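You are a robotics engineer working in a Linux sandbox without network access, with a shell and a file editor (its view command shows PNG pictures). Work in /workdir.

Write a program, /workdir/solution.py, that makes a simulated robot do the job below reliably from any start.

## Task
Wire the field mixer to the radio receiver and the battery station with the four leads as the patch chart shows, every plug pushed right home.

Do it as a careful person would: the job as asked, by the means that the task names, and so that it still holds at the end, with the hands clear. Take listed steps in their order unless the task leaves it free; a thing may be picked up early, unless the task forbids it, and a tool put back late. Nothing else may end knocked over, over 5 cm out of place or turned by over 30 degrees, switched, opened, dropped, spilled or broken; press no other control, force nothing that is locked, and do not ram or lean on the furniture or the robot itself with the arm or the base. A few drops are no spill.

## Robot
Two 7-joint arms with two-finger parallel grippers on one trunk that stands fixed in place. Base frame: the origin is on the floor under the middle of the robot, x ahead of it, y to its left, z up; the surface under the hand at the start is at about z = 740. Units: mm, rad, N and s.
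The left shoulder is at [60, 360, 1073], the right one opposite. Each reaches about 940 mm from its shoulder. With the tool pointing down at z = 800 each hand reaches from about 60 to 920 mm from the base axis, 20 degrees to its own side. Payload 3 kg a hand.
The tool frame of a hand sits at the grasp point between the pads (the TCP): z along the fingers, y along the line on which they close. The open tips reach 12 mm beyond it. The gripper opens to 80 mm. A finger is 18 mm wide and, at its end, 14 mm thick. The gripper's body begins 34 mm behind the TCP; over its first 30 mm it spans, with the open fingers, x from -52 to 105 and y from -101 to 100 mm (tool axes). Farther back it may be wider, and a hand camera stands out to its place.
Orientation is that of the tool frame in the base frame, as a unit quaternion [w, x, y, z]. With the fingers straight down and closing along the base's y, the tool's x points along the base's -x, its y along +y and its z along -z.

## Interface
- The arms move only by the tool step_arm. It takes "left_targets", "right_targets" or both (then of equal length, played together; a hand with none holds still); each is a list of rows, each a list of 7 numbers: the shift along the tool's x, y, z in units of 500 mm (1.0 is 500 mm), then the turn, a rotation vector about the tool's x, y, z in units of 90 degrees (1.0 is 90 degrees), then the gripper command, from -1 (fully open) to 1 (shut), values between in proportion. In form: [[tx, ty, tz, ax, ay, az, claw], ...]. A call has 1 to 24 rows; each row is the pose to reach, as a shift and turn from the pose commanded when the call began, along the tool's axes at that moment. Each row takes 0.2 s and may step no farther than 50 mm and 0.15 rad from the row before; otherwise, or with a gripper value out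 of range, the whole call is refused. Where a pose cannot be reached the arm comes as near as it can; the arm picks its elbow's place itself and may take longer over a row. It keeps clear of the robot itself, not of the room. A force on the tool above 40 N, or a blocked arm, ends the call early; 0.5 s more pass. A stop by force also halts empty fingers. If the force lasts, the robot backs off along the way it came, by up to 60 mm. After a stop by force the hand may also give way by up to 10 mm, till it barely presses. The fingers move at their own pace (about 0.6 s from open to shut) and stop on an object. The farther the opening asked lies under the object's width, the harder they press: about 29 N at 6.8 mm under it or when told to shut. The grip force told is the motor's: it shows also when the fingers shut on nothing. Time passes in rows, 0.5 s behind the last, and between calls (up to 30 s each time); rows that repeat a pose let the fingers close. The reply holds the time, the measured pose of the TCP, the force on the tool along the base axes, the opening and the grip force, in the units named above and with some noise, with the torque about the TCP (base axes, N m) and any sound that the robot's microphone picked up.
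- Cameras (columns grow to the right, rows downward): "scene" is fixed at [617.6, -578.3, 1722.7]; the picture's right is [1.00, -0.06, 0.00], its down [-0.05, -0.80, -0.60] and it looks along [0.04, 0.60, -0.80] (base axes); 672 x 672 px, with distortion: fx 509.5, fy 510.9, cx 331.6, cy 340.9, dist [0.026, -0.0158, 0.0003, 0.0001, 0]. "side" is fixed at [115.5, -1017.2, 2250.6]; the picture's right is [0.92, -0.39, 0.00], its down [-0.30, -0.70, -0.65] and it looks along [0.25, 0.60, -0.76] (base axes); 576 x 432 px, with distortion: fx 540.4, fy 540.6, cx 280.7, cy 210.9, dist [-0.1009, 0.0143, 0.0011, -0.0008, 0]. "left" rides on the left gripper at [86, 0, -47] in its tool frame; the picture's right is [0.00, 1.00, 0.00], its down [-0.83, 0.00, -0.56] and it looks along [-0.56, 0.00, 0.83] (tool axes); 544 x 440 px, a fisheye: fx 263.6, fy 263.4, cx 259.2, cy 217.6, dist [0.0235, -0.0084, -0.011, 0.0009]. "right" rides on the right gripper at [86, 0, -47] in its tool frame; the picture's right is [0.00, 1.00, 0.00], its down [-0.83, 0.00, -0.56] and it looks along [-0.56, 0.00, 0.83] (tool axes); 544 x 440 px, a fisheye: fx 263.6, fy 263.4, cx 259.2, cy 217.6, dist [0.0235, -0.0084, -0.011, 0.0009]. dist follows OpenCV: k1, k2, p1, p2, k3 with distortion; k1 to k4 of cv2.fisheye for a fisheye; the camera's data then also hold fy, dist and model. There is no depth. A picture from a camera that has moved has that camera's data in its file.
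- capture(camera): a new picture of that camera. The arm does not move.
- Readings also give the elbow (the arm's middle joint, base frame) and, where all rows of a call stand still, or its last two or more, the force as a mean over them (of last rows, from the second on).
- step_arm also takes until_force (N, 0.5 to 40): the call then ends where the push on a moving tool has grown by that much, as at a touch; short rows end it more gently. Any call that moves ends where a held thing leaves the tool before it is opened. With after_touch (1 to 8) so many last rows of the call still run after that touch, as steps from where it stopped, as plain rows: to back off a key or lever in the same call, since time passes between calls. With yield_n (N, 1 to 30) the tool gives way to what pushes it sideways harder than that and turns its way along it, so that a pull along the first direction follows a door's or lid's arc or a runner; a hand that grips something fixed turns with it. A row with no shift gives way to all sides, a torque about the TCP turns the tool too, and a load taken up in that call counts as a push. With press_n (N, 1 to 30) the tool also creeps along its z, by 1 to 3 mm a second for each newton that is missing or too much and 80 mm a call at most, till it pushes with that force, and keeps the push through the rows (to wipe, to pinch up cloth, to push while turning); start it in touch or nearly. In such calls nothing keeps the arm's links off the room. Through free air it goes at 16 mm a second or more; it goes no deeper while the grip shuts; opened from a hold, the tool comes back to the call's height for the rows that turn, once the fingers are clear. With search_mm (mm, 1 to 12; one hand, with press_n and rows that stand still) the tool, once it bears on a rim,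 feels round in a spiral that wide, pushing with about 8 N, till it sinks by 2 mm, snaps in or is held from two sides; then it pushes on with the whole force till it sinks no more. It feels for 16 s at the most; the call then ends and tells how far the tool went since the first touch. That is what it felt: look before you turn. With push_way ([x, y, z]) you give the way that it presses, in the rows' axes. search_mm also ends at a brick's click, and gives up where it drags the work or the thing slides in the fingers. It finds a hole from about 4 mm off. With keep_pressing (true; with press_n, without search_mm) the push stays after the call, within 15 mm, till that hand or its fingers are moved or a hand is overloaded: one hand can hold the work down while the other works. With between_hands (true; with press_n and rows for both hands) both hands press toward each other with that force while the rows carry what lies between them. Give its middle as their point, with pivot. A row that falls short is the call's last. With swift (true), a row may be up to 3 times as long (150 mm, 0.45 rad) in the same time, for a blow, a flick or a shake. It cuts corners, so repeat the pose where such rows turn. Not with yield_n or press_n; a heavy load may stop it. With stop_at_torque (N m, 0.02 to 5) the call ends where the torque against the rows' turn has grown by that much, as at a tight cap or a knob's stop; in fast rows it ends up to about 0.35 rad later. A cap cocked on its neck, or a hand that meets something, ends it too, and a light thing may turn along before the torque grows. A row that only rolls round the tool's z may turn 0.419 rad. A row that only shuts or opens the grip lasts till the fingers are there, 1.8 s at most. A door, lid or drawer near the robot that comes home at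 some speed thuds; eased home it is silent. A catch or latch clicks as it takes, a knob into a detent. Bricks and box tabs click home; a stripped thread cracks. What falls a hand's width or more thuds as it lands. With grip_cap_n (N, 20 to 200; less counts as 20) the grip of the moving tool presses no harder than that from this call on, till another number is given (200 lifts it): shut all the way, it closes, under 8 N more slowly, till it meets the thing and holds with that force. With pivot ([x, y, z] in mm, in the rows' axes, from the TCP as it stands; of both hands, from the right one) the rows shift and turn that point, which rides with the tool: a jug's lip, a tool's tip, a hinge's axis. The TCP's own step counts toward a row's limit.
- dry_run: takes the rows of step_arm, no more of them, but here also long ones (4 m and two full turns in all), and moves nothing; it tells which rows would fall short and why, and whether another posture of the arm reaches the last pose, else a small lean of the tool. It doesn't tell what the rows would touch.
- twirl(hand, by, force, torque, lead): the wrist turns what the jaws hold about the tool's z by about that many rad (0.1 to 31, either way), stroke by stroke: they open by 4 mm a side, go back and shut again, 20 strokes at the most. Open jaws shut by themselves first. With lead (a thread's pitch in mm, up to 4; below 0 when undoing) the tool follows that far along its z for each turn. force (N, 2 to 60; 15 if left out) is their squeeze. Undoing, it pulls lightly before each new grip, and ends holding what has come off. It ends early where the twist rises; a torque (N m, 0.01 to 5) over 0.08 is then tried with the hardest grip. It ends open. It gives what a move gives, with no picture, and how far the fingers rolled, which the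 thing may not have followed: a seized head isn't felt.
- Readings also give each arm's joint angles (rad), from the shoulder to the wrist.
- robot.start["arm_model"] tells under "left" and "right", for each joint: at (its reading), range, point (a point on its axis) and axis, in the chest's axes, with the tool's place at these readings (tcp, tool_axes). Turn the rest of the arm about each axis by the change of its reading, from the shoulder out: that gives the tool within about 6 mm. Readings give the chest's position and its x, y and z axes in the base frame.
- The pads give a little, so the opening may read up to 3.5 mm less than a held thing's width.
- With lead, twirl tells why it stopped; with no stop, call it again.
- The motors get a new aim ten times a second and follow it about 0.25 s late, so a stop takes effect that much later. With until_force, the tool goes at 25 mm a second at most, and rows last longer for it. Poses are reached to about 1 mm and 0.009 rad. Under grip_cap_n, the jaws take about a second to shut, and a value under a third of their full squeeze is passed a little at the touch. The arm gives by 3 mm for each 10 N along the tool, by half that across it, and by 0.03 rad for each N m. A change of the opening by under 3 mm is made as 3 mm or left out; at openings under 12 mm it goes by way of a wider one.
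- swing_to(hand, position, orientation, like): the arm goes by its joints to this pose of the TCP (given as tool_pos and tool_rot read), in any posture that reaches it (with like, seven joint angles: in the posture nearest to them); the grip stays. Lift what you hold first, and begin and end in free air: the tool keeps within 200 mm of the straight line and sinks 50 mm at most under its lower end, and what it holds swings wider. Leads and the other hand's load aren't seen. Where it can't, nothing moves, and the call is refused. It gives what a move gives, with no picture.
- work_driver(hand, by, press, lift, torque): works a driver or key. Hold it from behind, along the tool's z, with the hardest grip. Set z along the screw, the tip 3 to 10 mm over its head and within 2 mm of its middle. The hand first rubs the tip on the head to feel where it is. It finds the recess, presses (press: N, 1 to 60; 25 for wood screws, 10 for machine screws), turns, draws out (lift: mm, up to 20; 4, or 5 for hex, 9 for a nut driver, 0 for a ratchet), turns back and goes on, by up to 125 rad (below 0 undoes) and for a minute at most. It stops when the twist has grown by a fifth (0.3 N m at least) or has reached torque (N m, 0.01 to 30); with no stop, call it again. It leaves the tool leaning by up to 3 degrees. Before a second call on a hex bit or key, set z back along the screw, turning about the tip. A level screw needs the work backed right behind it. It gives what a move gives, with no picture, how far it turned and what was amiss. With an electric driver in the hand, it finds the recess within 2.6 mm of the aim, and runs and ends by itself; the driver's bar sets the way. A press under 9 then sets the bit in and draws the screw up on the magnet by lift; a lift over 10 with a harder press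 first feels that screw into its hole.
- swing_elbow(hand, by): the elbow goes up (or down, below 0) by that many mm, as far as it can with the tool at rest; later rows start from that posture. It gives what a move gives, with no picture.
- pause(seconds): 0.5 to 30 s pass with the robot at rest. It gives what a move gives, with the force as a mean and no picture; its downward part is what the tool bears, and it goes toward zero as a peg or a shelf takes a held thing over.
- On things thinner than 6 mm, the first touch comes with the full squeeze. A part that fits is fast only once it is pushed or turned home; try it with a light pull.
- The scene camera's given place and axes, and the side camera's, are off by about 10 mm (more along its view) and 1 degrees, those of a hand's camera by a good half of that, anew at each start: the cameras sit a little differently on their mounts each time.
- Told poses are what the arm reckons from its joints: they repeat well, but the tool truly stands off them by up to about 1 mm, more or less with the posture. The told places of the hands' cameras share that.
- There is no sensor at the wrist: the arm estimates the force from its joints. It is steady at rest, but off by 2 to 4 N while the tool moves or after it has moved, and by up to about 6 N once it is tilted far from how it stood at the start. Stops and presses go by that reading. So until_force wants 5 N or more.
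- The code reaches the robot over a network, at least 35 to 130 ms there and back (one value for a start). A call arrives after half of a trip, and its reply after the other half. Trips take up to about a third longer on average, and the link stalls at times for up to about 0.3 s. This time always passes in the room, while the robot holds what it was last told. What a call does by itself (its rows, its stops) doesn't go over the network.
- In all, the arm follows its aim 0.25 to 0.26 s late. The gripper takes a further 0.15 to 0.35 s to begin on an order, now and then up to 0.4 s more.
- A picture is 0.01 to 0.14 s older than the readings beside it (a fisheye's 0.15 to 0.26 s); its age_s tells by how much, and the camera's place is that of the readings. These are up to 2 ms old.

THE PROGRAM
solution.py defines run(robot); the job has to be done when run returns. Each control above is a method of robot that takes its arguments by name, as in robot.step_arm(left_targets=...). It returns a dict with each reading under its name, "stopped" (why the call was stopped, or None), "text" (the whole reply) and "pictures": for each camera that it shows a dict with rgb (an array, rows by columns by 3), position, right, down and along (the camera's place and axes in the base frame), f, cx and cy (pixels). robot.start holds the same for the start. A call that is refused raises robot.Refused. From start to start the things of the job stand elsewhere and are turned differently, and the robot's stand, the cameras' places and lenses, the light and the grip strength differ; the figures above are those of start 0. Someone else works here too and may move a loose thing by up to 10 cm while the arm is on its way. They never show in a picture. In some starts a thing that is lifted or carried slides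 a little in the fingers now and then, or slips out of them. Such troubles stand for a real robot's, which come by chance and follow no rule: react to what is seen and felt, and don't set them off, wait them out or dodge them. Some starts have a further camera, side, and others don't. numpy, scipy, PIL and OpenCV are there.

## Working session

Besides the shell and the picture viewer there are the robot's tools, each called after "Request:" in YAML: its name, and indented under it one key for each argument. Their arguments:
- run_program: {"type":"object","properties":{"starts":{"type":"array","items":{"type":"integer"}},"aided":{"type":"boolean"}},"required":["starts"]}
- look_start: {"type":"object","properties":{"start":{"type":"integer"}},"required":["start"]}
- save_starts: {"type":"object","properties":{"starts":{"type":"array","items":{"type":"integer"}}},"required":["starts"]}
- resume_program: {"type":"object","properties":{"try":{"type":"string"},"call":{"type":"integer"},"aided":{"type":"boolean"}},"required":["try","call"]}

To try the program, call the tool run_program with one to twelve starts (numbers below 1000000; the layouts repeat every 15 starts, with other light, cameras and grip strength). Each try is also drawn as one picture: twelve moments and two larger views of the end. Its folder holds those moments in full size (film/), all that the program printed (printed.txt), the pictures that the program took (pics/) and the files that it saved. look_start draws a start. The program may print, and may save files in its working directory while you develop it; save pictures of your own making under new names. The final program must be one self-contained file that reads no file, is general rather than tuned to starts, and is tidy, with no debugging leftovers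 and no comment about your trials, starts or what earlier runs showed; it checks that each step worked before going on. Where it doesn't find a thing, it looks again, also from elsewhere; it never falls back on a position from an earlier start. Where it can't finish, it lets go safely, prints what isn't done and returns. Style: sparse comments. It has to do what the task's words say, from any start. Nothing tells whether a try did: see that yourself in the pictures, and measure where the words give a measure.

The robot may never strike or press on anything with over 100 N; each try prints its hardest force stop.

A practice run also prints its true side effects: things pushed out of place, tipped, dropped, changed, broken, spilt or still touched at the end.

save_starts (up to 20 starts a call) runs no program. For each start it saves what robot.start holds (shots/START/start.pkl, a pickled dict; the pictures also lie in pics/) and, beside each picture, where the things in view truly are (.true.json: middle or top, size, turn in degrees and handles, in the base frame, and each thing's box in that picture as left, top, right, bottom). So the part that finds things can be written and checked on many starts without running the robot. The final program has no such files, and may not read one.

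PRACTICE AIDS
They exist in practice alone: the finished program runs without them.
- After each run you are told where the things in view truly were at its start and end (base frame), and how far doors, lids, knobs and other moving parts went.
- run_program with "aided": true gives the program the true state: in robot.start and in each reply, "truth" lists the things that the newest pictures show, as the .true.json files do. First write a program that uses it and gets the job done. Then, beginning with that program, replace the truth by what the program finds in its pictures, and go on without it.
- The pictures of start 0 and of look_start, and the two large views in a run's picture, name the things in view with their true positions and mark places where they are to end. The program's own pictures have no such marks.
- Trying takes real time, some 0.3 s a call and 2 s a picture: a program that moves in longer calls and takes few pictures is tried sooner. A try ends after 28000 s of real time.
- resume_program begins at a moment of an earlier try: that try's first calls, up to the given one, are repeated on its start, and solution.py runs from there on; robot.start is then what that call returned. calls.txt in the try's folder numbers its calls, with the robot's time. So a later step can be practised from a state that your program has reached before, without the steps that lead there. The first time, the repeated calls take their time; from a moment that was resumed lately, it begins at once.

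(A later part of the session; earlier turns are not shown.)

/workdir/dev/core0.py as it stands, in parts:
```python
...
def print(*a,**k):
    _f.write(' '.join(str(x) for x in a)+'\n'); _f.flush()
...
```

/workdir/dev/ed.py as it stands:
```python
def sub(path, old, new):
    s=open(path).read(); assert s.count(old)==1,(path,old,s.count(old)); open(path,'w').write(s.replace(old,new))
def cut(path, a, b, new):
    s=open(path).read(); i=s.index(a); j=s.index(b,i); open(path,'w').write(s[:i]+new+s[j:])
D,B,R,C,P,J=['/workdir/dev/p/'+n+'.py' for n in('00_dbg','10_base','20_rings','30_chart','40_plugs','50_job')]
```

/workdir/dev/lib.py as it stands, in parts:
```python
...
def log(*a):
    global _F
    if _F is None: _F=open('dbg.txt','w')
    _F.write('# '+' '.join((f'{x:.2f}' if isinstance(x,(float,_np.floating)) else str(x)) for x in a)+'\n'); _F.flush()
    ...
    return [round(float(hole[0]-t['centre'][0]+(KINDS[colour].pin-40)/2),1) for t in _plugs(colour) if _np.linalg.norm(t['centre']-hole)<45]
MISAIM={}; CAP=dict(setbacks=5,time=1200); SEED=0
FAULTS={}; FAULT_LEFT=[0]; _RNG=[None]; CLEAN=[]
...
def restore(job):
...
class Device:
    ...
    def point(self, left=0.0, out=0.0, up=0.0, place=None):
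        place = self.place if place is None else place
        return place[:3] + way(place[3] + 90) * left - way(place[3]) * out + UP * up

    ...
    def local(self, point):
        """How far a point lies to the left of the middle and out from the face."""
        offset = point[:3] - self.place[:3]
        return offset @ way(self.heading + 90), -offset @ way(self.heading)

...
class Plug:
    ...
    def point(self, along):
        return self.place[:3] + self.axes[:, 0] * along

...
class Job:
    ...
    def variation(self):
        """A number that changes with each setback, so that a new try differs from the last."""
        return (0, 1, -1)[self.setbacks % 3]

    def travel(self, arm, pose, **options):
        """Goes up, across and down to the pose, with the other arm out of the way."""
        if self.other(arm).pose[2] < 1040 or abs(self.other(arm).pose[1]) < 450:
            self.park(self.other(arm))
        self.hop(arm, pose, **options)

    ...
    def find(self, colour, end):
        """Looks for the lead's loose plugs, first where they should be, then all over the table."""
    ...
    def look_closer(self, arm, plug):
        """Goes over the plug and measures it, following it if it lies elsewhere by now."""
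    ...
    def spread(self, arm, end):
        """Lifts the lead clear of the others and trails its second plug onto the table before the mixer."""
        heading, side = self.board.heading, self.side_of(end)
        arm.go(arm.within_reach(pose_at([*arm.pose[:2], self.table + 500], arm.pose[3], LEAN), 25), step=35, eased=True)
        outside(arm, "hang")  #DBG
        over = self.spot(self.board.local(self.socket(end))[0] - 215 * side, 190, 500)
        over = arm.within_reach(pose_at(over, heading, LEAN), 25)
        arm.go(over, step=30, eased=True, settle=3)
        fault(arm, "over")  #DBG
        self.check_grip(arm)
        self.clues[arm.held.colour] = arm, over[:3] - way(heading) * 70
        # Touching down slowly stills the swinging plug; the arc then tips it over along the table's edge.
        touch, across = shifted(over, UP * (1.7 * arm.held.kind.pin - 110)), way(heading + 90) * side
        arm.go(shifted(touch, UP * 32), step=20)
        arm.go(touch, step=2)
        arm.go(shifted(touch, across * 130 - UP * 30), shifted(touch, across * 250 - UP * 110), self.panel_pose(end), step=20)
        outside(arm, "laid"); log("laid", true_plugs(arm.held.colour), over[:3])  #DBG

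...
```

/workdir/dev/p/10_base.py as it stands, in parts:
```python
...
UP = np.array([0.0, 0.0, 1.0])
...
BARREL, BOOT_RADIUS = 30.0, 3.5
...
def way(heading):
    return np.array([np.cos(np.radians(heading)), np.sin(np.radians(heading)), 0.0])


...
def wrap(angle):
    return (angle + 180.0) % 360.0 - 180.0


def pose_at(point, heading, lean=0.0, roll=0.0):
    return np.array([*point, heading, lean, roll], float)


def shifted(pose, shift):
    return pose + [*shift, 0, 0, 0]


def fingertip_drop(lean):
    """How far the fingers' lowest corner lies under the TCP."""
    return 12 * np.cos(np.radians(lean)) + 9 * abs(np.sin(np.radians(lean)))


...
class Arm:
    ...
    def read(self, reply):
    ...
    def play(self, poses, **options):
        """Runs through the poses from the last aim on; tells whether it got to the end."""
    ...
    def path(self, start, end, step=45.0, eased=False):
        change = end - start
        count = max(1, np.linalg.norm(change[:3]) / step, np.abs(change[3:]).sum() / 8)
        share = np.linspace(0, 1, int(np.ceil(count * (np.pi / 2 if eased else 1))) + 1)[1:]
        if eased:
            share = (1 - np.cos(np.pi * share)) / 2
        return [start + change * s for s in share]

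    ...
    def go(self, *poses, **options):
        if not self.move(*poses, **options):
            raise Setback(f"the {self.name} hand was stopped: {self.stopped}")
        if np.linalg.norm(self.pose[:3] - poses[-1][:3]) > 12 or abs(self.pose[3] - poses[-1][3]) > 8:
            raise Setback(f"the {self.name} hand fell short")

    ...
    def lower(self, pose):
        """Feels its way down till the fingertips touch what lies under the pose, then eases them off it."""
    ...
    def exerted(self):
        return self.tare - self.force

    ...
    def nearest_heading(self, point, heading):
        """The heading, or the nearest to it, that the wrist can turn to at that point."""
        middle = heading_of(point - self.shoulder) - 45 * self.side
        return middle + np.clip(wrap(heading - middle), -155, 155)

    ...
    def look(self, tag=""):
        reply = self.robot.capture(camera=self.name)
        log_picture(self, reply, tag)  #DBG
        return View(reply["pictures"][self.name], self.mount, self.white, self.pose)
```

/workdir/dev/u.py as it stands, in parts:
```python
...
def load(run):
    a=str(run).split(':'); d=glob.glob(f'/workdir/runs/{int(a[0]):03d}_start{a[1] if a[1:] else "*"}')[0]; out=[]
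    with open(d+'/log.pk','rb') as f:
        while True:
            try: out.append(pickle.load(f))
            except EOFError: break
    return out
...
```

Request:
run_program:
  starts: [20010,21001,22007,23013,24004,25004,30000,31006,32012,33003,34009,35009]
  aided: false

```text
start 20010: the program ran to its end; ended at 895 s after 495 calls; force stops 0; side effects: none; picture: runs/039_start20010/film.png
truly, at the start (base frame, mm): red lead middle [612.0, 847.0, 743.0]; red plug middle [650.0, 720.0, 747.0], turned 24.0 degrees; red plug middle [688.0, 739.0, 747.0], turned 24.0 degrees; blue lead middle [483.0, 786.0, 743.0]; blue plug middle [537.0, 665.0, 747.0], turned 32.0 degrees; blue plug middle [572.0, 688.0, 747.0], turned 32.0 degrees; yellow lead middle [852.0, -385.0, 743.0]; yellow plug middle [849.0, -261.0, 746.0], turned 173.0 degrees; yellow plug middle [891.0, -267.0, 746.0], turned 173.0 degrees; white lead middle [644.0, -413.0, 743.0]; white plug middle [671.0, -293.0, 746.0], turned 158.0 degrees; white plug middle [709.0, -309.0, 746.0], turned 158.0 degrees; battery station middle [741.0, -38.0, 797.0], turned -88.0 degrees; work board middle [647.0, 208.0, 745.0], turned -88.0 degrees; field mixer middle [732.0, 212.0, 793.0], turned -88.0 degrees; radio receiver middle [722.0, 466.0, 826.0], turned -88.0 degrees
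truly, at the end (base frame, mm): red lead middle [557.0, 400.0, 779.0]; red plug middle [670.0, 505.0, 791.0], turned 101.0 degrees; red plug middle [677.0, 310.0, 791.0], turned 92.0 degrees; blue lead middle [564.0, 324.0, 770.0]; blue plug middle [673.0, 435.0, 791.0], turned 100.0 degrees; blue plug middle [680.0, 230.0, 791.0], turned 92.0 degrees; yellow lead middle [578.0, 88.0, 781.0]; yellow plug middle [681.0, -5.0, 791.0], turned -81.0 degrees; yellow plug middle [675.0, 150.0, 791.0], turned 92.0 degrees; white lead middle [579.0, 40.0, 770.0]; white plug middle [681.0, -75.0, 791.0], turned -37.0 degrees; white plug middle [674.0, 110.0, 791.0], turned 91.0 degrees; radio receiver middle [725.0, 467.0, 826.0], turned -88.0 degrees

start 21001: the program ran to its end; ended at 822 s after 470 calls; force stops 0; side effects: none; picture: runs/039_start21001/film.png
truly, at the start (base frame, mm): red lead middle [668.0, 849.0, 743.0]; red plug middle [667.0, 717.0, 747.0], turned 4.0 degrees; red plug middle [708.0, 722.0, 747.0], turned 8.0 degrees; blue lead middle [572.0, 807.0, 743.0]; blue plug middle [581.0, 667.0, 747.0], turned 4.0 degrees; blue plug middle [627.0, 695.0, 747.0], turned 7.0 degrees; yellow lead middle [882.0, -380.0, 743.0]; yellow plug middle [896.0, -256.0, 746.0], turned 165.0 degrees; yellow plug middle [936.0, -268.0, 746.0], turned 165.0 degrees; white lead middle [790.0, -411.0, 743.0]; white plug middle [724.0, -308.0, 746.0], turned -157.0 degrees; white plug middle [763.0, -292.0, 746.0], turned -157.0 degrees; radio receiver middle [800.0, 459.0, 826.0], turned -93.0 degrees; battery station middle [776.0, -45.0, 797.0], turned -93.0 degrees; work board middle [703.0, 208.0, 745.0], turned -93.0 degrees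; field mixer middle [788.0, 204.0, 793.0], turned -93.0 degrees
truly, at the end (base frame, mm): red lead middle [636.0, 407.0, 778.0]; red plug middle [751.0, 501.0, 791.0], turned 95.0 degrees; red plug middle [741.0, 306.0, 791.0], turned 87.0 degrees; blue lead middle [631.0, 330.0, 770.0]; blue plug middle [748.0, 431.0, 791.0], turned 93.0 degrees; blue plug middle [737.0, 227.0, 791.0], turned 87.0 degrees; yellow lead middle [617.0, 75.0, 776.0]; yellow plug middle [718.0, -8.0, 791.0], turned 84.0 degrees; yellow plug middle [725.0, 147.0, 791.0], turned 87.0 degrees; white lead middle [611.0, 24.0, 777.0]; white plug middle [713.0, -78.0, 791.0], turned 73.0 degrees; white plug middle [721.0, 107.0, 791.0], turned 88.0 degrees

start 22007: the program ran to its end; ended at 867 s after 493 calls; force stops 0; side effects: none; picture: runs/039_start22007/film.png
truly, at the start (base frame, mm): red lead middle [636.0, 837.0, 743.0]; red plug middle [700.0, 721.0, 747.0], turned 36.0 degrees; red plug middle [733.0, 747.0, 747.0], turned 37.0 degrees; blue lead middle [530.0, 876.0, 743.0]; blue plug middle [525.0, 743.0, 747.0], turned 5.0 degrees; blue plug middle [566.0, 748.0, 747.0], turned 5.0 degrees; yellow lead middle [859.0, -322.0, 743.0]; yellow plug middle [851.0, -198.0, 746.0], turned 175.0 degrees; yellow plug middle [893.0, -202.0, 746.0], turned 175.0 degrees; white lead middle [722.0, -330.0, 743.0]; white plug middle [689.0, -212.0, 746.0], turned -173.0 degrees; white plug middle [730.0, -207.0, 746.0], turned -173.0 degrees; work board middle [660.0, 261.0, 745.0], turned -90.0 degrees; battery station middle [745.0, 11.0, 797.0], turned -90.0 degrees; field mixer middle [745.0, 261.0, 793.0], turned -90.0 degrees; radio receiver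 middle [745.0, 516.0, 826.0], turned -90.0 degrees
truly, at the end (base frame, mm): red lead middle [578.0, 457.0, 780.0]; red plug middle [695.0, 557.0, 791.0], turned 109.0 degrees; red plug middle [694.0, 361.0, 791.0], turned 90.0 degrees; blue lead middle [582.0, 380.0, 770.0]; blue plug middle [694.0, 487.0, 791.0], turned 97.0 degrees; blue plug middle [693.0, 281.0, 791.0], turned 90.0 degrees; yellow lead middle [580.0, 125.0, 776.0]; yellow plug middle [685.0, 47.0, 791.0], turned 86.0 degrees; yellow plug middle [685.0, 201.0, 791.0], turned 90.0 degrees; white lead middle [583.0, 71.0, 777.0]; white plug middle [683.0, -23.0, 791.0], turned 78.0 degrees; white plug middle [683.0, 161.0, 791.0], turned 90.0 degrees; radio receiver middle [749.0, 517.0, 826.0], turned -90.0 degrees

start 23013: the program ran to its end; ended at 818 s after 461 calls; force stops 0; side effects: none; picture: runs/039_start23013/film.png
truly, at the start (base frame, mm): red lead middle [637.0, 915.0, 743.0]; red plug middle [624.0, 783.0, 747.0], turned 2.0 degrees; red plug middle [666.0, 786.0, 747.0], turned 2.0 degrees; blue lead middle [489.0, 828.0, 743.0]; blue plug middle [428.0, 710.0, 747.0], turned -20.0 degrees; blue plug middle [468.0, 697.0, 747.0], turned -20.0 degrees; yellow lead middle [786.0, -275.0, 745.0]; yellow plug middle [836.0, -161.0, 746.0], turned 146.0 degrees; yellow plug middle [870.0, -185.0, 746.0], turned 147.0 degrees; white lead middle [776.0, -301.0, 744.0]; white plug middle [690.0, -211.0, 746.0], turned -147.0 degrees; white plug middle [728.0, -189.0, 746.0], turned -55.0 degrees; work board middle [673.0, 284.0, 745.0], turned -91.0 degrees; radio receiver middle [762.0, 538.0, 826.0], turned -91.0 degrees; battery station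 middle [754.0, 33.0, 797.0], turned -91.0 degrees
truly, at the end (base frame, mm): red lead middle [594.0, 481.0, 780.0]; red plug middle [712.0, 579.0, 791.0], turned 93.0 degrees; red plug middle [708.0, 384.0, 791.0], turned 88.0 degrees; blue lead middle [597.0, 404.0, 770.0]; blue plug middle [711.0, 509.0, 791.0], turned 95.0 degrees; blue plug middle [707.0, 304.0, 791.0], turned 89.0 degrees; yellow lead middle [590.0, 149.0, 776.0]; yellow plug middle [695.0, 70.0, 791.0], turned 86.0 degrees; yellow plug middle [698.0, 224.0, 791.0], turned 89.0 degrees; white lead middle [584.0, 98.0, 774.0]; white plug middle [692.0, 0.0, 791.0], turned 81.0 degrees; white plug middle [695.0, 184.0, 791.0], turned 169.0 degrees; radio receiver middle [765.0, 538.0, 826.0], turned -91.0 degrees

start 24004: the program ran to its end; ended at 382 s after 231 calls; force stops 0; side effects: none; picture: runs/039_start24004/film.png
truly, at the start (base frame, mm): red lead middle [701.0, 829.0, 743.0]; red plug middle [689.0, 697.0, 747.0], turned 2.0 degrees; red plug middle [731.0, 700.0, 747.0], turned 2.0 degrees; blue lead middle [449.0, 703.0, 743.0]; blue plug middle [436.0, 571.0, 747.0], turned 2.0 degrees; blue plug middle [478.0, 574.0, 747.0], turned 2.0 degrees; yellow lead middle [772.0, -414.0, 743.0]; yellow plug middle [751.0, -291.0, 746.0], turned -179.0 degrees; yellow plug middle [793.0, -291.0, 746.0], turned -179.0 degrees; white lead middle [668.0, -407.0, 743.0]; white plug middle [642.0, -287.0, 746.0], turned -177.0 degrees; white plug middle [684.0, -286.0, 746.0], turned -177.0 degrees; battery station middle [771.0, -46.0, 797.0], turned -89.0 degrees; work board middle [682.0, 203.0, 745.0], turned -89.0 degrees; field mixer middle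 [767.0, 204.0, 793.0], turned -89.0 degrees
truly, at the end (base frame, mm): red plug middle [689.0, 697.0, 747.0], turned 2.0 degrees; red plug middle [731.0, 700.0, 747.0], turned 2.0 degrees; blue lead middle [449.0, 703.0, 743.0]; yellow lead middle [772.0, -414.0, 743.0]; yellow plug middle [751.0, -291.0, 746.0], turned -179.0 degrees; yellow plug middle [793.0, -291.0, 746.0], turned -179.0 degrees; white lead middle [549.0, -16.0, 755.0]; white plug middle [528.0, 161.0, 747.0], turned -21.0 degrees; white plug middle [709.0, -82.0, 792.0], turned -172.0 degrees; work board middle [682.0, 203.0, 745.0], turned -89.0 degrees; field mixer middle [767.0, 205.0, 793.0], turned -89.0 degrees; battery station middle [772.0, -46.0, 797.0], turned -89.0 degrees; radio receiver middle [763.0, 460.0, 826.0], turned -89.0 degrees; patch chart middle [963.0, 211.0, 873.0], turned -90.0 degrees
Setback: the right hand was stopped: stopped in row 5 (right hand): the held thing left the tool; the commanded pose is now the measured one.
Setback: something is under the right hand's fingers.
Setback: something is under the right hand's fingers.
Setback: the white plug has slid in the fingers.
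Setback: something is under the left hand's fingers.
debug cap

start 25004: the program ran to its end; ended at 829 s after 484 calls; force stops 0; side effects: none; picture: runs/039_start25004/film.png
truly, at the start (base frame, mm): red lead middle [717.0, 829.0, 743.0]; red plug middle [699.0, 697.0, 747.0], turned 0.0 degrees; red plug middle [741.0, 698.0, 747.0], turned 0.0 degrees; blue lead middle [456.0, 865.0, 743.0]; blue plug middle [421.0, 737.0, 747.0], turned -8.0 degrees; blue plug middle [462.0, 733.0, 747.0], turned -8.0 degrees; yellow lead middle [846.0, -331.0, 743.0]; yellow plug middle [813.0, -211.0, 746.0], turned -173.0 degrees; yellow plug middle [855.0, -207.0, 746.0], turned -173.0 degrees; white lead middle [730.0, -357.0, 743.0]; white plug middle [727.0, -234.0, 746.0], turned 172.0 degrees; white plug middle [768.0, -240.0, 746.0], turned 172.0 degrees; radio receiver middle [734.0, 498.0, 826.0], turned -90.0 degrees; work board middle [648.0, 243.0, 745.0], turned -90.0 degrees; field mixer middle [733.0, 243.0, 793.0], turned -90.0 degrees; battery station middle [731.0, -7.0, 797.0], turned -90.0 degrees
truly, at the end (base frame, mm): red lead middle [566.0, 438.0, 782.0]; red plug middle [684.0, 538.0, 791.0], turned 94.0 degrees; red plug middle [682.0, 343.0, 791.0], turned 90.0 degrees; blue lead middle [570.0, 362.0, 771.0]; blue plug middle [683.0, 468.0, 791.0], turned 98.0 degrees; blue plug middle [682.0, 263.0, 791.0], turned 89.0 degrees; yellow lead middle [566.0, 108.0, 777.0]; yellow plug middle [672.0, 28.0, 791.0], turned 88.0 degrees; yellow plug middle [673.0, 183.0, 791.0], turned 90.0 degrees; white lead middle [572.0, 73.0, 779.0]; white plug middle [669.0, -42.0, 791.0], turned 66.0 degrees; white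 plug middle [671.0, 143.0, 791.0], turned 89.0 degrees; radio receiver middle [737.0, 498.0, 826.0], turned -90.0 degrees

start 30000: the program ran to its end; ended at 920 s after 523 calls; force stops 1, the hardest at 40 N; side effects: none; picture: runs/039_start30000/film.png
truly, at the start (base frame, mm): red lead middle [612.0, 847.0, 743.0]; red plug middle [650.0, 720.0, 747.0], turned 24.0 degrees; red plug middle [688.0, 738.0, 747.0], turned 24.0 degrees; blue lead middle [483.0, 786.0, 743.0]; blue plug middle [537.0, 665.0, 747.0], turned 32.0 degrees; blue plug middle [572.0, 688.0, 747.0], turned 32.0 degrees; yellow lead middle [851.0, -386.0, 743.0]; yellow plug middle [849.0, -261.0, 746.0], turned 173.0 degrees; yellow plug middle [891.0, -267.0, 746.0], turned 173.0 degrees; white lead middle [644.0, -414.0, 743.0]; white plug middle [671.0, -294.0, 746.0], turned 158.0 degrees; white plug middle [709.0, -310.0, 746.0], turned 158.0 degrees; battery station middle [741.0, -38.0, 797.0], turned -88.0 degrees; radio receiver middle [722.0, 466.0, 826.0], turned -88.0 degrees; work board middle [647.0, 208.0, 745.0], turned -88.0 degrees; field mixer middle [732.0, 211.0, 793.0], turned -88.0 degrees
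truly, at the end (base frame, mm): red lead middle [558.0, 401.0, 778.0]; red plug middle [671.0, 505.0, 791.0], turned 95.0 degrees; red plug middle [677.0, 310.0, 791.0], turned 91.0 degrees; blue lead middle [564.0, 325.0, 769.0]; blue plug middle [673.0, 436.0, 791.0], turned 97.0 degrees; blue plug middle [680.0, 230.0, 791.0], turned 91.0 degrees; yellow lead middle [578.0, 89.0, 781.0]; yellow plug middle [680.0, -5.0, 791.0], turned -87.0 degrees; yellow plug middle [674.0, 149.0, 791.0], turned 92.0 degrees; white lead middle [579.0, 40.0, 770.0]; white plug middle [681.0, -75.0, 791.0], turned 29.0 degrees; white plug middle [673.0, 110.0, 791.0], turned 90.0 degrees; radio receiver middle [726.0, 467.0, 826.0], turned -88.0 degrees
Setback: the yellow plug has slid in the fingers.

start 31006: the program ran to its end; ended at 871 s after 489 calls; force stops 1, the hardest at 40 N; side effects: none; picture: runs/039_start31006/film.png
truly, at the start (base frame, mm): red lead middle [669.0, 849.0, 743.0]; red plug middle [667.0, 717.0, 747.0], turned 4.0 degrees; red plug middle [708.0, 722.0, 747.0], turned 8.0 degrees; blue lead middle [572.0, 807.0, 743.0]; blue plug middle [581.0, 667.0, 747.0], turned 4.0 degrees; blue plug middle [628.0, 695.0, 747.0], turned 7.0 degrees; yellow lead middle [882.0, -381.0, 743.0]; yellow plug middle [896.0, -257.0, 746.0], turned 165.0 degrees; yellow plug middle [936.0, -268.0, 746.0], turned 165.0 degrees; white lead middle [790.0, -412.0, 743.0]; white plug middle [724.0, -308.0, 746.0], turned -157.0 degrees; white plug middle [763.0, -292.0, 746.0], turned -157.0 degrees; battery station middle [776.0, -46.0, 797.0], turned -93.0 degrees; work board middle [703.0, 208.0, 745.0], turned -93.0 degrees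; radio receiver middle [801.0, 459.0, 826.0], turned -93.0 degrees; field mixer middle [788.0, 204.0, 793.0], turned -93.0 degrees
truly, at the end (base frame, mm): red lead middle [635.0, 408.0, 779.0]; red plug middle [741.0, 306.0, 791.0], turned 87.0 degrees; blue lead middle [631.0, 331.0, 770.0]; blue plug middle [748.0, 432.0, 791.0], turned 94.0 degrees; blue plug middle [737.0, 226.0, 791.0], turned 87.0 degrees; yellow lead middle [617.0, 74.0, 776.0]; yellow plug middle [718.0, -8.0, 791.0], turned 84.0 degrees; yellow plug middle [725.0, 147.0, 791.0], turned 87.0 degrees; white lead middle [616.0, 23.0, 777.0]; white plug middle [712.0, -78.0, 791.0], turned 59.0 degrees; white plug middle [721.0, 107.0, 791.0], turned 87.0 degrees

start 32012: the program ran to its end; ended at 867 s after 501 calls; force stops 0; side effects: none; picture: runs/039_start32012/film.png
truly, at the start (base frame, mm): red lead middle [636.0, 837.0, 743.0]; red plug middle [700.0, 721.0, 747.0], turned 36.0 degrees; red plug middle [733.0, 747.0, 747.0], turned 37.0 degrees; blue lead middle [530.0, 876.0, 743.0]; blue plug middle [525.0, 743.0, 747.0], turned 5.0 degrees; blue plug middle [566.0, 748.0, 747.0], turned 5.0 degrees; yellow lead middle [859.0, -322.0, 743.0]; yellow plug middle [851.0, -198.0, 746.0], turned 175.0 degrees; yellow plug middle [893.0, -202.0, 746.0], turned 175.0 degrees; white lead middle [722.0, -330.0, 743.0]; white plug middle [689.0, -212.0, 746.0], turned -173.0 degrees; white plug middle [730.0, -207.0, 746.0], turned -173.0 degrees; radio receiver middle [745.0, 516.0, 826.0], turned -90.0 degrees; work board middle [660.0, 261.0, 745.0], turned -90.0 degrees; field mixer middle [745.0, 261.0, 793.0], turned -90.0 degrees;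 battery station middle [745.0, 11.0, 797.0], turned -90.0 degrees
truly, at the end (base frame, mm): red lead middle [578.0, 457.0, 779.0]; red plug middle [695.0, 557.0, 791.0], turned 93.0 degrees; red plug middle [694.0, 362.0, 791.0], turned 90.0 degrees; blue lead middle [582.0, 380.0, 770.0]; blue plug middle [694.0, 487.0, 791.0], turned 94.0 degrees; blue plug middle [694.0, 282.0, 791.0], turned 89.0 degrees; yellow lead middle [580.0, 124.0, 776.0]; yellow plug middle [686.0, 47.0, 791.0], turned 88.0 degrees; yellow plug middle [685.0, 201.0, 791.0], turned 90.0 degrees; white lead middle [583.0, 72.0, 777.0]; white plug middle [683.0, -23.0, 791.0], turned 84.0 degrees; white plug middle [683.0, 161.0, 791.0], turned 90.0 degrees; radio receiver middle [748.0, 517.0, 826.0], turned -90.0 degrees

start 33003: the program ran to its end; ended at 995 s after 575 calls; force stops 0; side effects: none; picture: runs/039_start33003/film.png
truly, at the start (base frame, mm): red lead middle [637.0, 915.0, 743.0]; red plug middle [624.0, 783.0, 747.0], turned 2.0 degrees; red plug middle [666.0, 786.0, 747.0], turned 2.0 degrees; blue lead middle [489.0, 828.0, 743.0]; blue plug middle [428.0, 710.0, 747.0], turned -20.0 degrees; blue plug middle [468.0, 697.0, 747.0], turned -20.0 degrees; yellow lead middle [786.0, -275.0, 745.0]; yellow plug middle [836.0, -161.0, 746.0], turned 146.0 degrees; yellow plug middle [870.0, -185.0, 746.0], turned 147.0 degrees; white lead middle [776.0, -301.0, 744.0]; white plug middle [690.0, -211.0, 746.0], turned -147.0 degrees; white plug middle [728.0, -189.0, 746.0], turned -55.0 degrees; battery station middle [754.0, 33.0, 797.0], turned -91.0 degrees; field mixer middle [758.0, 283.0, 793.0], turned -91.0 degrees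; work board middle [673.0, 284.0, 745.0], turned -91.0 degrees; radio receiver middle [762.0, 538.0, 826.0], turned -91.0 degrees
truly, at the end (base frame, mm): red lead middle [595.0, 478.0, 773.0]; red plug middle [712.0, 579.0, 791.0], turned 91.0 degrees; red plug middle [708.0, 384.0, 791.0], turned 89.0 degrees; blue lead middle [605.0, 409.0, 768.0]; blue plug middle [711.0, 509.0, 791.0], turned -91.0 degrees; blue plug middle [707.0, 304.0, 791.0], turned 89.0 degrees; yellow lead middle [592.0, 148.0, 773.0]; yellow plug middle [695.0, 70.0, 791.0], turned -91.0 degrees; yellow plug middle [698.0, 224.0, 791.0], turned 89.0 degrees; white lead middle [593.0, 95.0, 777.0]; white plug middle [692.0, 0.0, 791.0], turned 80.0 degrees; white plug middle [695.0, 183.0, 791.0], turned 90.0 degrees; radio receiver middle [766.0, 538.0, 826.0], turned -91.0 degrees
truly, parts that move: lens case lid turns from 0 (shut) to 100 (open) degrees: 100 at the start, 100 to 100 on the way, 100 at the end
Setback: the yellow plug has slid in the fingers.
Setback: the right hand was stopped: stopped in row 4 (right hand): the held thing left the tool; the commanded pose is now the measured one.
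Setback: the blue plug has slid in the fingers.

start 34009: the program ran to its end; ended at 910 s after 505 calls; force stops 0; side effects: none; picture: runs/039_start34009/film.png
truly, at the start (base frame, mm): red lead middle [701.0, 829.0, 743.0]; red plug middle [689.0, 697.0, 747.0], turned 2.0 degrees; red plug middle [731.0, 700.0, 747.0], turned 2.0 degrees; blue lead middle [449.0, 703.0, 743.0]; blue plug middle [436.0, 571.0, 747.0], turned 2.0 degrees; blue plug middle [478.0, 574.0, 747.0], turned 2.0 degrees; yellow lead middle [772.0, -414.0, 743.0]; yellow plug middle [751.0, -291.0, 746.0], turned -179.0 degrees; yellow plug middle [793.0, -291.0, 746.0], turned -179.0 degrees; white lead middle [668.0, -407.0, 743.0]; white plug middle [642.0, -287.0, 746.0], turned -177.0 degrees; white plug middle [684.0, -286.0, 746.0], turned -177.0 degrees; battery station middle [771.0, -46.0, 797.0], turned -89.0 degrees; radio receiver middle [762.0, 459.0, 826.0], turned -89.0 degrees; work board middle [682.0, 203.0, 745.0], turned -89.0 degrees; field mixer middle [767.0, 204.0, 793.0], turned -89.0 degrees
truly, at the end (base frame, mm): red lead middle [599.0, 393.0, 777.0]; red plug middle [713.0, 499.0, 791.0], turned 94.0 degrees; red plug middle [714.0, 300.0, 791.0], turned 92.0 degrees; blue lead middle [600.0, 324.0, 768.0]; blue plug middle [719.0, 220.0, 791.0], turned -91.0 degrees; blue plug middle [714.0, 429.0, 791.0], turned 106.0 degrees; yellow lead middle [614.0, 82.0, 782.0]; yellow plug middle [712.0, -11.0, 791.0], turned -87.0 degrees; yellow plug middle [715.0, 140.0, 791.0], turned 93.0 degrees; white lead middle [614.0, 35.0, 771.0]; white plug middle [711.0, -81.0, 791.0], turned -60.0 degrees; white plug middle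 [715.0, 100.0, 791.0], turned 91.0 degrees; radio receiver middle [767.0, 460.0, 826.0], turned -89.0 degrees

start 35009: the program ran to its end; ended at 986 s after 579 calls; force stops 0; side effects: none; picture: runs/039_start35009/film.png
truly, at the start (base frame, mm): red lead middle [717.0, 829.0, 743.0]; red plug middle [699.0, 697.0, 747.0], turned 0.0 degrees; red plug middle [741.0, 699.0, 747.0], turned 0.0 degrees; blue lead middle [455.0, 866.0, 743.0]; blue plug middle [420.0, 738.0, 747.0], turned -8.0 degrees; blue plug middle [462.0, 733.0, 747.0], turned -8.0 degrees; yellow lead middle [847.0, -331.0, 743.0]; yellow plug middle [813.0, -211.0, 746.0], turned -173.0 degrees; yellow plug middle [855.0, -207.0, 746.0], turned -173.0 degrees; white lead middle [730.0, -357.0, 743.0]; white plug middle [727.0, -234.0, 746.0], turned 172.0 degrees; white plug middle [769.0, -240.0, 746.0], turned 172.0 degrees
truly, at the end (base frame, mm): red lead middle [572.0, 440.0, 778.0]; red plug middle [684.0, 539.0, 791.0], turned -136.0 degrees; red plug middle [682.0, 343.0, 791.0], turned 90.0 degrees; blue lead middle [571.0, 364.0, 769.0]; blue plug middle [683.0, 469.0, 791.0], turned -91.0 degrees; blue plug middle [681.0, 263.0, 791.0], turned 89.0 degrees; yellow lead middle [567.0, 108.0, 776.0]; yellow plug middle [672.0, 29.0, 791.0], turned 81.0 degrees; yellow plug middle [673.0, 183.0, 791.0], turned 90.0 degrees; white lead middle [572.0, 75.0, 778.0]; white plug middle [669.0, -41.0, 791.0], turned -78.0 degrees; white plug middle [670.0, 144.0, 791.0], turned 89.0 degrees; radio receiver middle [738.0, 498.0, 826.0], turned -91.0 degrees
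Setback: the white plug is not in the fingers.
Setback: the right hand was stopped: stopped in row 1 (right hand): the held thing left the tool; the commanded pose is now the measured one.
Setback: the blue plug has slid in the fingers.
Setback: the blue plug has slid in the fingers.
```

```bash
cd /workdir; grep -E "^# (=====|SETBACK|pic|closer|plugs|held|lower|laid|gap|twisted|push down)|stopped" runs/039_start24004/dbg.txt | sed 's/q\[[^]]*\]//' | cut -c1-190 | sed -n 22,120p
```

```text
# ===== advance [('station', 'DC')] call 48
# pic 20 find white right
# plugs white [(array([ 683., -270.,  745.,   92.]), 1.01), (array([ 641., -272.,  745.,   92.]), 1.01)]
# pic 21 above right
# plugs white [(array([ 683., -268.,  745.,   92.]), 1.0), (array([ 640., -270.,  745.,   92.]), 0.98)]
# closer [ 640.18 -272.28  745.17   92.6     0.  ] 0.82 False []
# push down -2 1.99 [-0.1 -0.4 -0.3]
# push down 0.50 0.89 [ 1.8 -0.8 -5.4]
# lower 0.89 [ 0.02  0.26  1.89 -0.17  0.2   0.07] [-0.6 -0.6  1.8] 
# held0 [21.75  0.   -8.14  0.    0.  ] 10.80 209.81
# pic 22 hang scene
# pic 23 laid scene
# laid [] [ 527.31  131.92 1239.17]
# pic 24 panel right
# pic 25 aim right
# held [21.71  0.85 -7.09  0.27  4.11] share 0.88 rise 1.76 tilt 3.11 10.80 []
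# twisted 5 -2.62 True
# ===== advance [('station', 'DC')] call 91
# pic 26 check right
# gap white -0.53 share 0.91 true []
# ===== advance [('mixer', 'DC')] call 93
# pic 27 find white right
# plugs white [(array([463.,  65., 745., 126.]), 0.98)]
# pic 28 above right
# plugs white [(array([461.,  67., 745., 126.]), 0.98)]
# closer [462.52  66.45 745.17 125.42   0.  ] 0.82 False []
# push down -2 2.29 [0.  0.7 0.1]
# push down 0.50 0.89 [ 0.7  1.7 -4.8]
# lower 0.89 [ 0.13  0.58  2.09  0.05 -0.21  0.15] [-0.2 -1.8  0.4] 
# held0 [21.61  0.   -8.34  0.    0.  ] 10.50 214.39
t 174.4 r [476.7   58.7  849.1  109.15   8.2    0.34] e[ 5.87 -3.06 23.35] F[ 0.8 -1.7  0.2] op 0.0  ['heard: thud', 'stopped in row 5 (right hand): the held thing left the tool; the command
# SETBACK the right hand was stopped: stopped in row 5 (right hand): the held thing left the tool; the commanded pose is now the measured one
# pic 29 setback scene
# ===== advance [('mixer', 'DC')] call 111
# pic 30 find white right
# plugs white [(array([509., 112., 745., 108.]), 1.03)]
# pic 31 above right
# plugs white [(array([507., 114., 745., 108.]), 0.99)]
# closer [507.87 111.64 745.17 107.58  -0.  ] 0.91 False []
t 192.5 r [515.2   91.   764.1  107.31   8.01  -0.23] e[ 0.69  0.57 -2.15] F[ 0.4 -1.   2.4] op 25.9  ['stopped in row 5 (right hand): the force on the tool changed by as much as was asked; 
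t 193.6 r [515.1   91.   764.   107.65   7.98  -0.42] e[0.24 0.17 3.3 ] F[ 0.6 -0.6  2.1] op 25.9  ['stopped in row 2 (right hand): the force on the tool changed by as much as was asked; the
# SETBACK something is under the right hand's fingers
# pic 32 setback scene
# ===== advance [('mixer', 'DC')] call 124
# pic 33 find white right
# plugs white [(array([508., 110., 745., 108.]), 1.03)]
# pic 34 above right
# plugs white [(array([507., 113., 745., 108.]), 0.99)]
# closer [508.02 111.24 745.17 107.42   0.  ] 0.91 False []
t 211.6 r [515.1   91.1  764.2  107.21   8.03  -0.07] e[ 0.5   0.88 -1.85] F[-0.8 -1.7  2.1] op 19.9  ['stopped in row 5 (right hand): the force on the tool changed by as much as was asked; 
t 212.7 r [515.    91.   764.2  107.47   8.01  -0.25] e[0.15 0.33 3.45] F[-0.9 -1.6  1.1] op 19.9  ['stopped in row 2 (right hand): the force on the tool changed by as much as was asked; the
# SETBACK something is under the right hand's fingers
# pic 35 setback scene
# ===== advance [('mixer', 'DC')] call 137
# pic 36 check right
# gap white -0.28 share 0.91 true []
# pic 37 regrip right
# pic 38 hang scene
# pic 39 laid scene
# laid [] [ 527.31  131.75 1239.17]
# pic 40 panel right
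# pic 41 aim right
# held [21.35  0.82 -1.47  0.16  9.66] share 0.94 rise 3.90 tilt 7.20 10.50 []
# SETBACK the white plug has slid in the fingers
# pic 42 setback scene
# ===== advance [('station', 'DC')] call 173
# pic 43 find white right
# plugs white [(array([484., -58., 745., -38.]), 1.03), (array([477.,  72., 745.,  50.]), 1.02)]
# pic 44 above right
# plugs white [(array([486., -60., 745., -34.]), 0.99), (array([477.,  72., 745.,  50.]), 0.98)]
# closer [476.54  70.88 745.17  49.83   0.  ] 0.91 False []
# push down -2 1.79 [-0.7  0.1 -0.4]
# push down 0.50 0.89 [ 0.1  1.  -5.1]
# lower 0.89 [-0.05 -0.47  1.99  0.22 -0.1  -0.15] [-0.5 -1.   1.4] 
# held0 [22.39  0.   -8.24  0.    0.  ] 10.80 239.92
# pic 45 hang scene
# pic 46 laid scene
# laid [] [ 527.31  131.44 1239.17]
# pic 47 panel right
# pic 48 aim right
# held [22.29  0.71 -6.21 -0.11  6.64] share 0.88 rise 3.18 tilt 5.64 10.80 []
# twisted 5 -2.91 True
# ===== advance [('station', 'DC')] call 214
# pic 49 check right
# gap white -0.65 share 0.88 true []
# ===== advance [('mixer', 'DC')] call 216
# pic 50 find white right
# plugs white [(array([532., 177., 745.,  80.]), 0.97)]
# pic 51 above left
# plugs white [(array([530., 179., 745.,  78.]), 0.93)]
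# closer [530.7  176.9  745.17  76.82  -0.  ] 0.91 False []
t 378.2 l [526.4  154.2  763.5   77.15   8.26  -0.13] e[ 0.86 -1.34 -2.45] F[-1.5 -0.3  5.2] op 25.9  ['stopped in row 5 (left hand): the force on the tool changed by as much as was asked; t
t 379.3 l [525.7  154.9  763.4   76.57   8.26  -0.09] e[-0.34  0.06  3.  ] F[-0.6  2.1  3. ] op 25.9  ['stopped in row 2 (left hand): the force on the tool changed by as much as was asked; t
# SETBACK something is under the left hand's fingers
# pic 52 setback scene
# ===== advance [('mixer', 'DC')] call 231
```

```bash
cd /workdir; cat > dev/land.py <<'E'
import sys,glob,re,numpy as np,pickle
for run in sys.argv[1:]:
  for d in sorted(glob.glob(f'runs/{run}_start*')):
    f=open(d+'/state.pk','rb'); b=None
    try:
        while b is None: b=pickle.load(f)['board']
    except EOFError: continue
    h=np.radians(b[3]); out=[]; laid=None
    for l in open(d+'/dbg.txt'):
        if l.startswith('# laid'): laid=np.array(re.findall(r'\[([^\[\]]*)\]\s*$',l)[0].split(),float)
        elif l.startswith('# SETBACK'): laid=None
        elif l.startswith('# closer') and laid is not None:
            p=np.array(re.search(r'\[(.*?)\]',l).group(1).split(),float); g=p[:2]-22*np.array([np.cos(np.radians(p[3])),np.sin(np.radians(p[3]))])
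            out.append(f"{-(g-b[:2])@[np.cos(h),np.sin(h)]:.0f}/{-(laid[:2]-b[:2])@[np.cos(h),np.sin(h)]:.0f}/{p[3]-b[3]:.0f}"); laid=None
    print(d[5:],int(b[0]),*out)
E
python dev/land.py 036 038 039; grep -l . shots/*/pics/*.true.json 2>/dev/null | head -2
```

```text
036_start35 692 258/204/127 283/234/143 240/190/-79 248/190/-100
036_start45 682 241/190/122 331/190/83 263/200/132 259/190/-99 253/190/-128
036_start46 738 254/195/128 278/229/140 269/190/-102 248/190/-100
036_start47 695 273/200/107 273/232/139 256/190/-100 276/190/-111
036_start49 716 248/190/126 263/213/134 246/190/-78 218/190/-91
036_start54 768 267/215/135 202/216/83 278/216/121 281/248/143 244/190/-82 223/190/-94
036_start58 710 267/209/132 291/243/146 262/190/-98 257/190/-110
036_start59 683 261/190/128 258/220/132 259/190/-99 218/190/-89
036_start63 709
036_start66 678 247/190/124 268/209/134 259/190/-102 238/190/-98
036_start67 713 257/195/81 284/230/143 258/190/-98 251/190/-126
036_start71 696 252/190/127 270/217/139 296/217/114 242/190/-80 247/190/-125
038_start10115 691 263/204/131 287/234/147 247/190/-78 227/190/-95
038_start1014 768 260/216/130 295/249/151 244/190/-79 254/190/-129
038_start11126 696 236/190/91 256/216/130 242/190/-78 228/190/-95
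038_start12130 758 282/232/140 303/264/155 258/190/-101 261/190/-104
038_start2031 677 246/190/125 264/207/134 253/190/-99 258/190/-103
038_start3042 681 264/209/131 290/239/143 257/190/-99 222/190/-90
038_start4057 713 254/195/127 273/230/138 268/190/-131 248/190/-102
038_start5061 678 253/190/82 270/209/136 262/190/-96 241/190/-99
038_start6072 682 266/208/131 295/239/148 265/190/-98 233/190/-93
038_start7088 752 248/193/125 270/229/135 256/190/-100 231/190/-96
038_start8094 768 270/216/134 281/249/141 239/190/-75 237/190/-99
038_start9103 710 266/209/133 291/243/149 274/190/-100 266/190/-108
039_start20010 682 250/190/126 260/200/131 258/190/-98 229/190/-96
039_start21001 739 246/195/100 282/227/140 255/190/-99 253/190/-127
039_start22007 695 257/200/129 286/232/145 260/190/-101 229/190/-95
039_start23013 709 289/217/105 298/247/149 257/190/-98 241/190/-98
039_start24004 716 243/190/125 191/190/76
039_start25004 683 241/190/122 276/220/140 255/190/-99 226/190/-94
039_start30000 682 248/190/125 256/200/132 269/190/-99 254/190/-102
039_start31006 738 249/195/126 284/229/143 258/190/-100 254/190/-129
039_start32012 697 245/200/124 287/232/143 259/190/-96 257/190/-107
039_start33003 709 273/217/135 297/247/151 265/190/-131 233/190/-94
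039_start34009 717 251/190/127 258/213/130 249/190/-80 240/190/-101
039_start35009 683 247/190/124 276/220/141 265/190/-102 263/190/-133
shots/0/pics/000_left.true.json
shots/0/pics/000_right.true.json
```

```bash
cd /workdir/dev; python u.py 39:24004 0.9 3 31 34 51 50 46 52
```

```text
(no output)
```

View /workdir/dev/a.png

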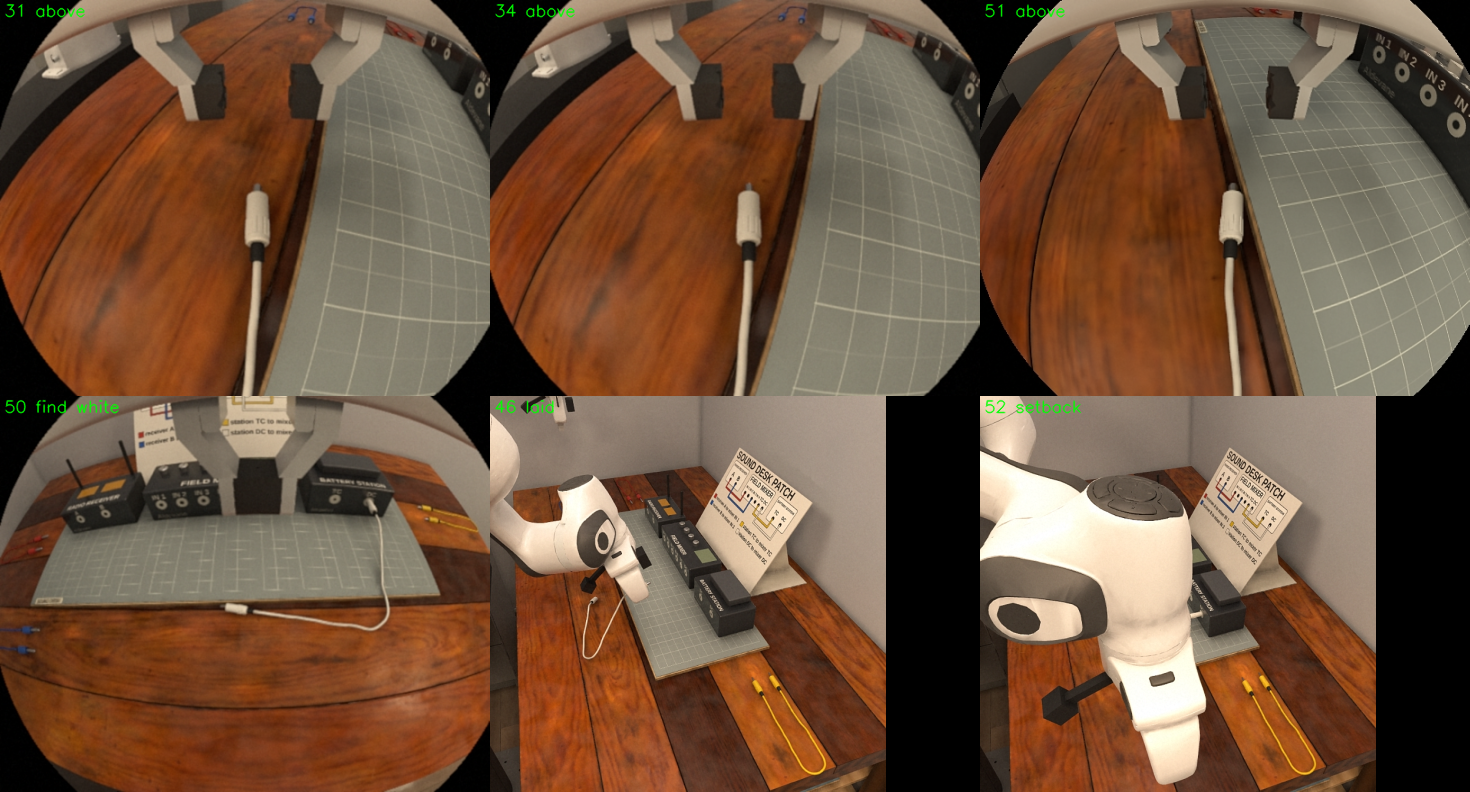

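```bash
cd /workdir/dev; python - <<'E'
from ed import *
sub(J,'''- 215 * side, 190, 500)''','''- 215 * side, 215 + 20 * abs(self.variation()), 500)''')
sub(D,"CAP=dict(setbacks=5,time=1200)","CAP=dict(setbacks=16,time=2000)")
E
cat > t_n.py <<'E'
def nudge(self, arm, plug):
    outward = -way(self.board.heading)
    middle = plug.point(-BARREL / 2)
    start = pose_at(middle + UP * (plug.kind.radius + fingertip_drop(0)) - outward * 7, arm.nearest_heading(middle, self.board.heading + 90*np.sign(wrap(plug.heading-self.board.heading))))
    arm.width = 0
    self.travel(arm, shifted(start, UP * 40))
    arm.lower(start)
    arm.look("nudge")
    p = shifted(arm.pose, -UP * DEPTH)
    arm.play([p] * 3); log("pressed", arm.exerted())
    for k in (1, 2, 3):
        arm.play(arm.path(arm.aim, shifted(p, outward * 20 * k), step=3)); log("dragged", arm.exerted(), (arm.pose - arm.aim)[:3]); arm.look("nudge")
    arm.go(shifted(arm.pose, UP * 60), step=15)
DEPTH = 2.5
def run(robot):
    job = restore(Job(robot))
    end = ("mixer", "DC"); arm = job.right
    for k in range(2):
        plug = job.look_closer(arm, job.find("white", end)[0]); log("plug at", job.board.local(plug.point(-22)), plug.heading)
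        if k == 0: nudge(job, arm, plug)
E
python build.py debug 39:24004 216 t_n.py
```

```text
(no output)
```

Request:
resume_program:
  try: "runs/039_start24004"
  call: 216

```text
start 24004: the program ran to its end; ended at 403 s after 32 calls; force stops 0; side effects: none; picture: runs/040_start24004/film.png
truly, at the start (base frame, mm): red lead middle [701.0, 829.0, 743.0]; red plug middle [689.0, 697.0, 747.0], turned 2.0 degrees; red plug middle [731.0, 700.0, 747.0], turned 2.0 degrees; blue lead middle [449.0, 703.0, 743.0]; blue plug middle [436.0, 571.0, 747.0], turned 2.0 degrees; blue plug middle [478.0, 574.0, 747.0], turned 2.0 degrees; yellow lead middle [772.0, -414.0, 743.0]; yellow plug middle [751.0, -291.0, 746.0], turned -179.0 degrees; yellow plug middle [793.0, -291.0, 746.0], turned -179.0 degrees; white lead middle [668.0, -407.0, 743.0]; white plug middle [642.0, -287.0, 746.0], turned -177.0 degrees; white plug middle [684.0, -286.0, 746.0], turned -177.0 degrees; battery station middle [771.0, -46.0, 797.0], turned -89.0 degrees; work board middle [682.0, 203.0, 745.0], turned -89.0 degrees; field mixer middle [767.0, 204.0, 793.0], turned -89.0 degrees
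truly, at the end (base frame, mm): red lead middle [701.0, 829.0, 743.0]; red plug middle [689.0, 697.0, 747.0], turned 2.0 degrees; red plug middle [731.0, 700.0, 747.0], turned 2.0 degrees; blue lead middle [449.0, 703.0, 743.0]; blue plug middle [436.0, 571.0, 747.0], turned 2.0 degrees; blue plug middle [478.0, 574.0, 747.0], turned 2.0 degrees; yellow lead middle [772.0, -414.0, 743.0]; yellow plug middle [751.0, -291.0, 746.0], turned -179.0 degrees; yellow plug middle [793.0, -291.0, 746.0], turned -179.0 degrees; white lead middle [552.0, -22.0, 755.0]; white plug middle [522.0, 154.0, 747.0], turned -16.0 degrees; white plug middle [709.0, -82.0, 791.0], turned -173.0 degrees; work board middle [682.0, 203.0, 745.0], turned -89.0 degrees; field mixer middle [767.0, 205.0, 793.0], turned -89.0 degrees; battery station middle [772.0, -46.0, 797.0], turned -89.0 degrees; radio receiver middle [763.0, 460.0, 826.0], turned -89.0 degrees
```

```bash
cd /workdir; grep -E "^# (plug at|pressed|dragged|lower|push down)" runs/040_start24004/dbg.txt | cut -c1-150; cd dev; python u.py 40 0.7 3 above nudge
```

```text
# plug at (np.float64(-46.698476372447864), np.float64(190.86038140325704)) 77.65
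# push down -2 2.43 [-0.1  0.2 -0.1]
# push down 0.50 0.93 [ 0.   0.5 -3.4]
# push down 3 0.73 [ 0.5  2.1 -7.1]
# lower 0.73 [-0.03 -0.08  1.53 -0.06  0.24  0.4 ] [-0.1 -2.5  0.9] 
# pressed [ 0.2  1.4 -3.2]
# dragged [-0.5 -1.4 -2.8] [-0.1   1.19  1.7 ]
# dragged [-1.2 -0.6 -2.9] [0.4  0.28 1.9 ]
# dragged [-0.6  0.5  0.4] [-0.    0.57  0.3 ]
# plug at (np.float64(-52.939625844477185), np.float64(195.62366153785783)) 89.86
```

View /workdir/dev/a.png

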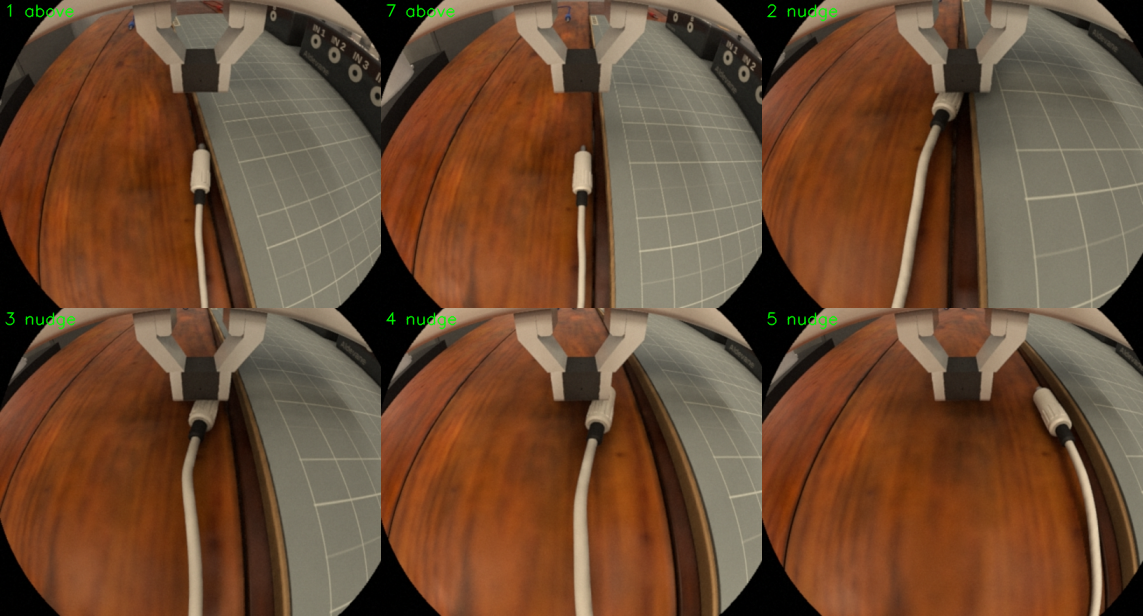

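```bash
cd /workdir/dev; python - <<'E'
s=open('t_n.py').read()
s=s.replace("UP * (plug.kind.radius + fingertip_drop(0)) - outward * 7, arm.nearest_heading(middle, self.board.heading + 90*np.sign(wrap(plug.heading-self.board.heading))))","UP * (plug.kind.radius + fingertip_drop(0) - 1), arm.nearest_heading(middle, plug.heading))")
s=s.replace("arm.width = 0","arm.width = 1.25 * plug.kind.radius").replace("DEPTH = 2.5","DEPTH = 3")
open('t_n.py','w').write(s)
E
python build.py debug 39:24004 216 t_n.py
```

```text
(no output)
```

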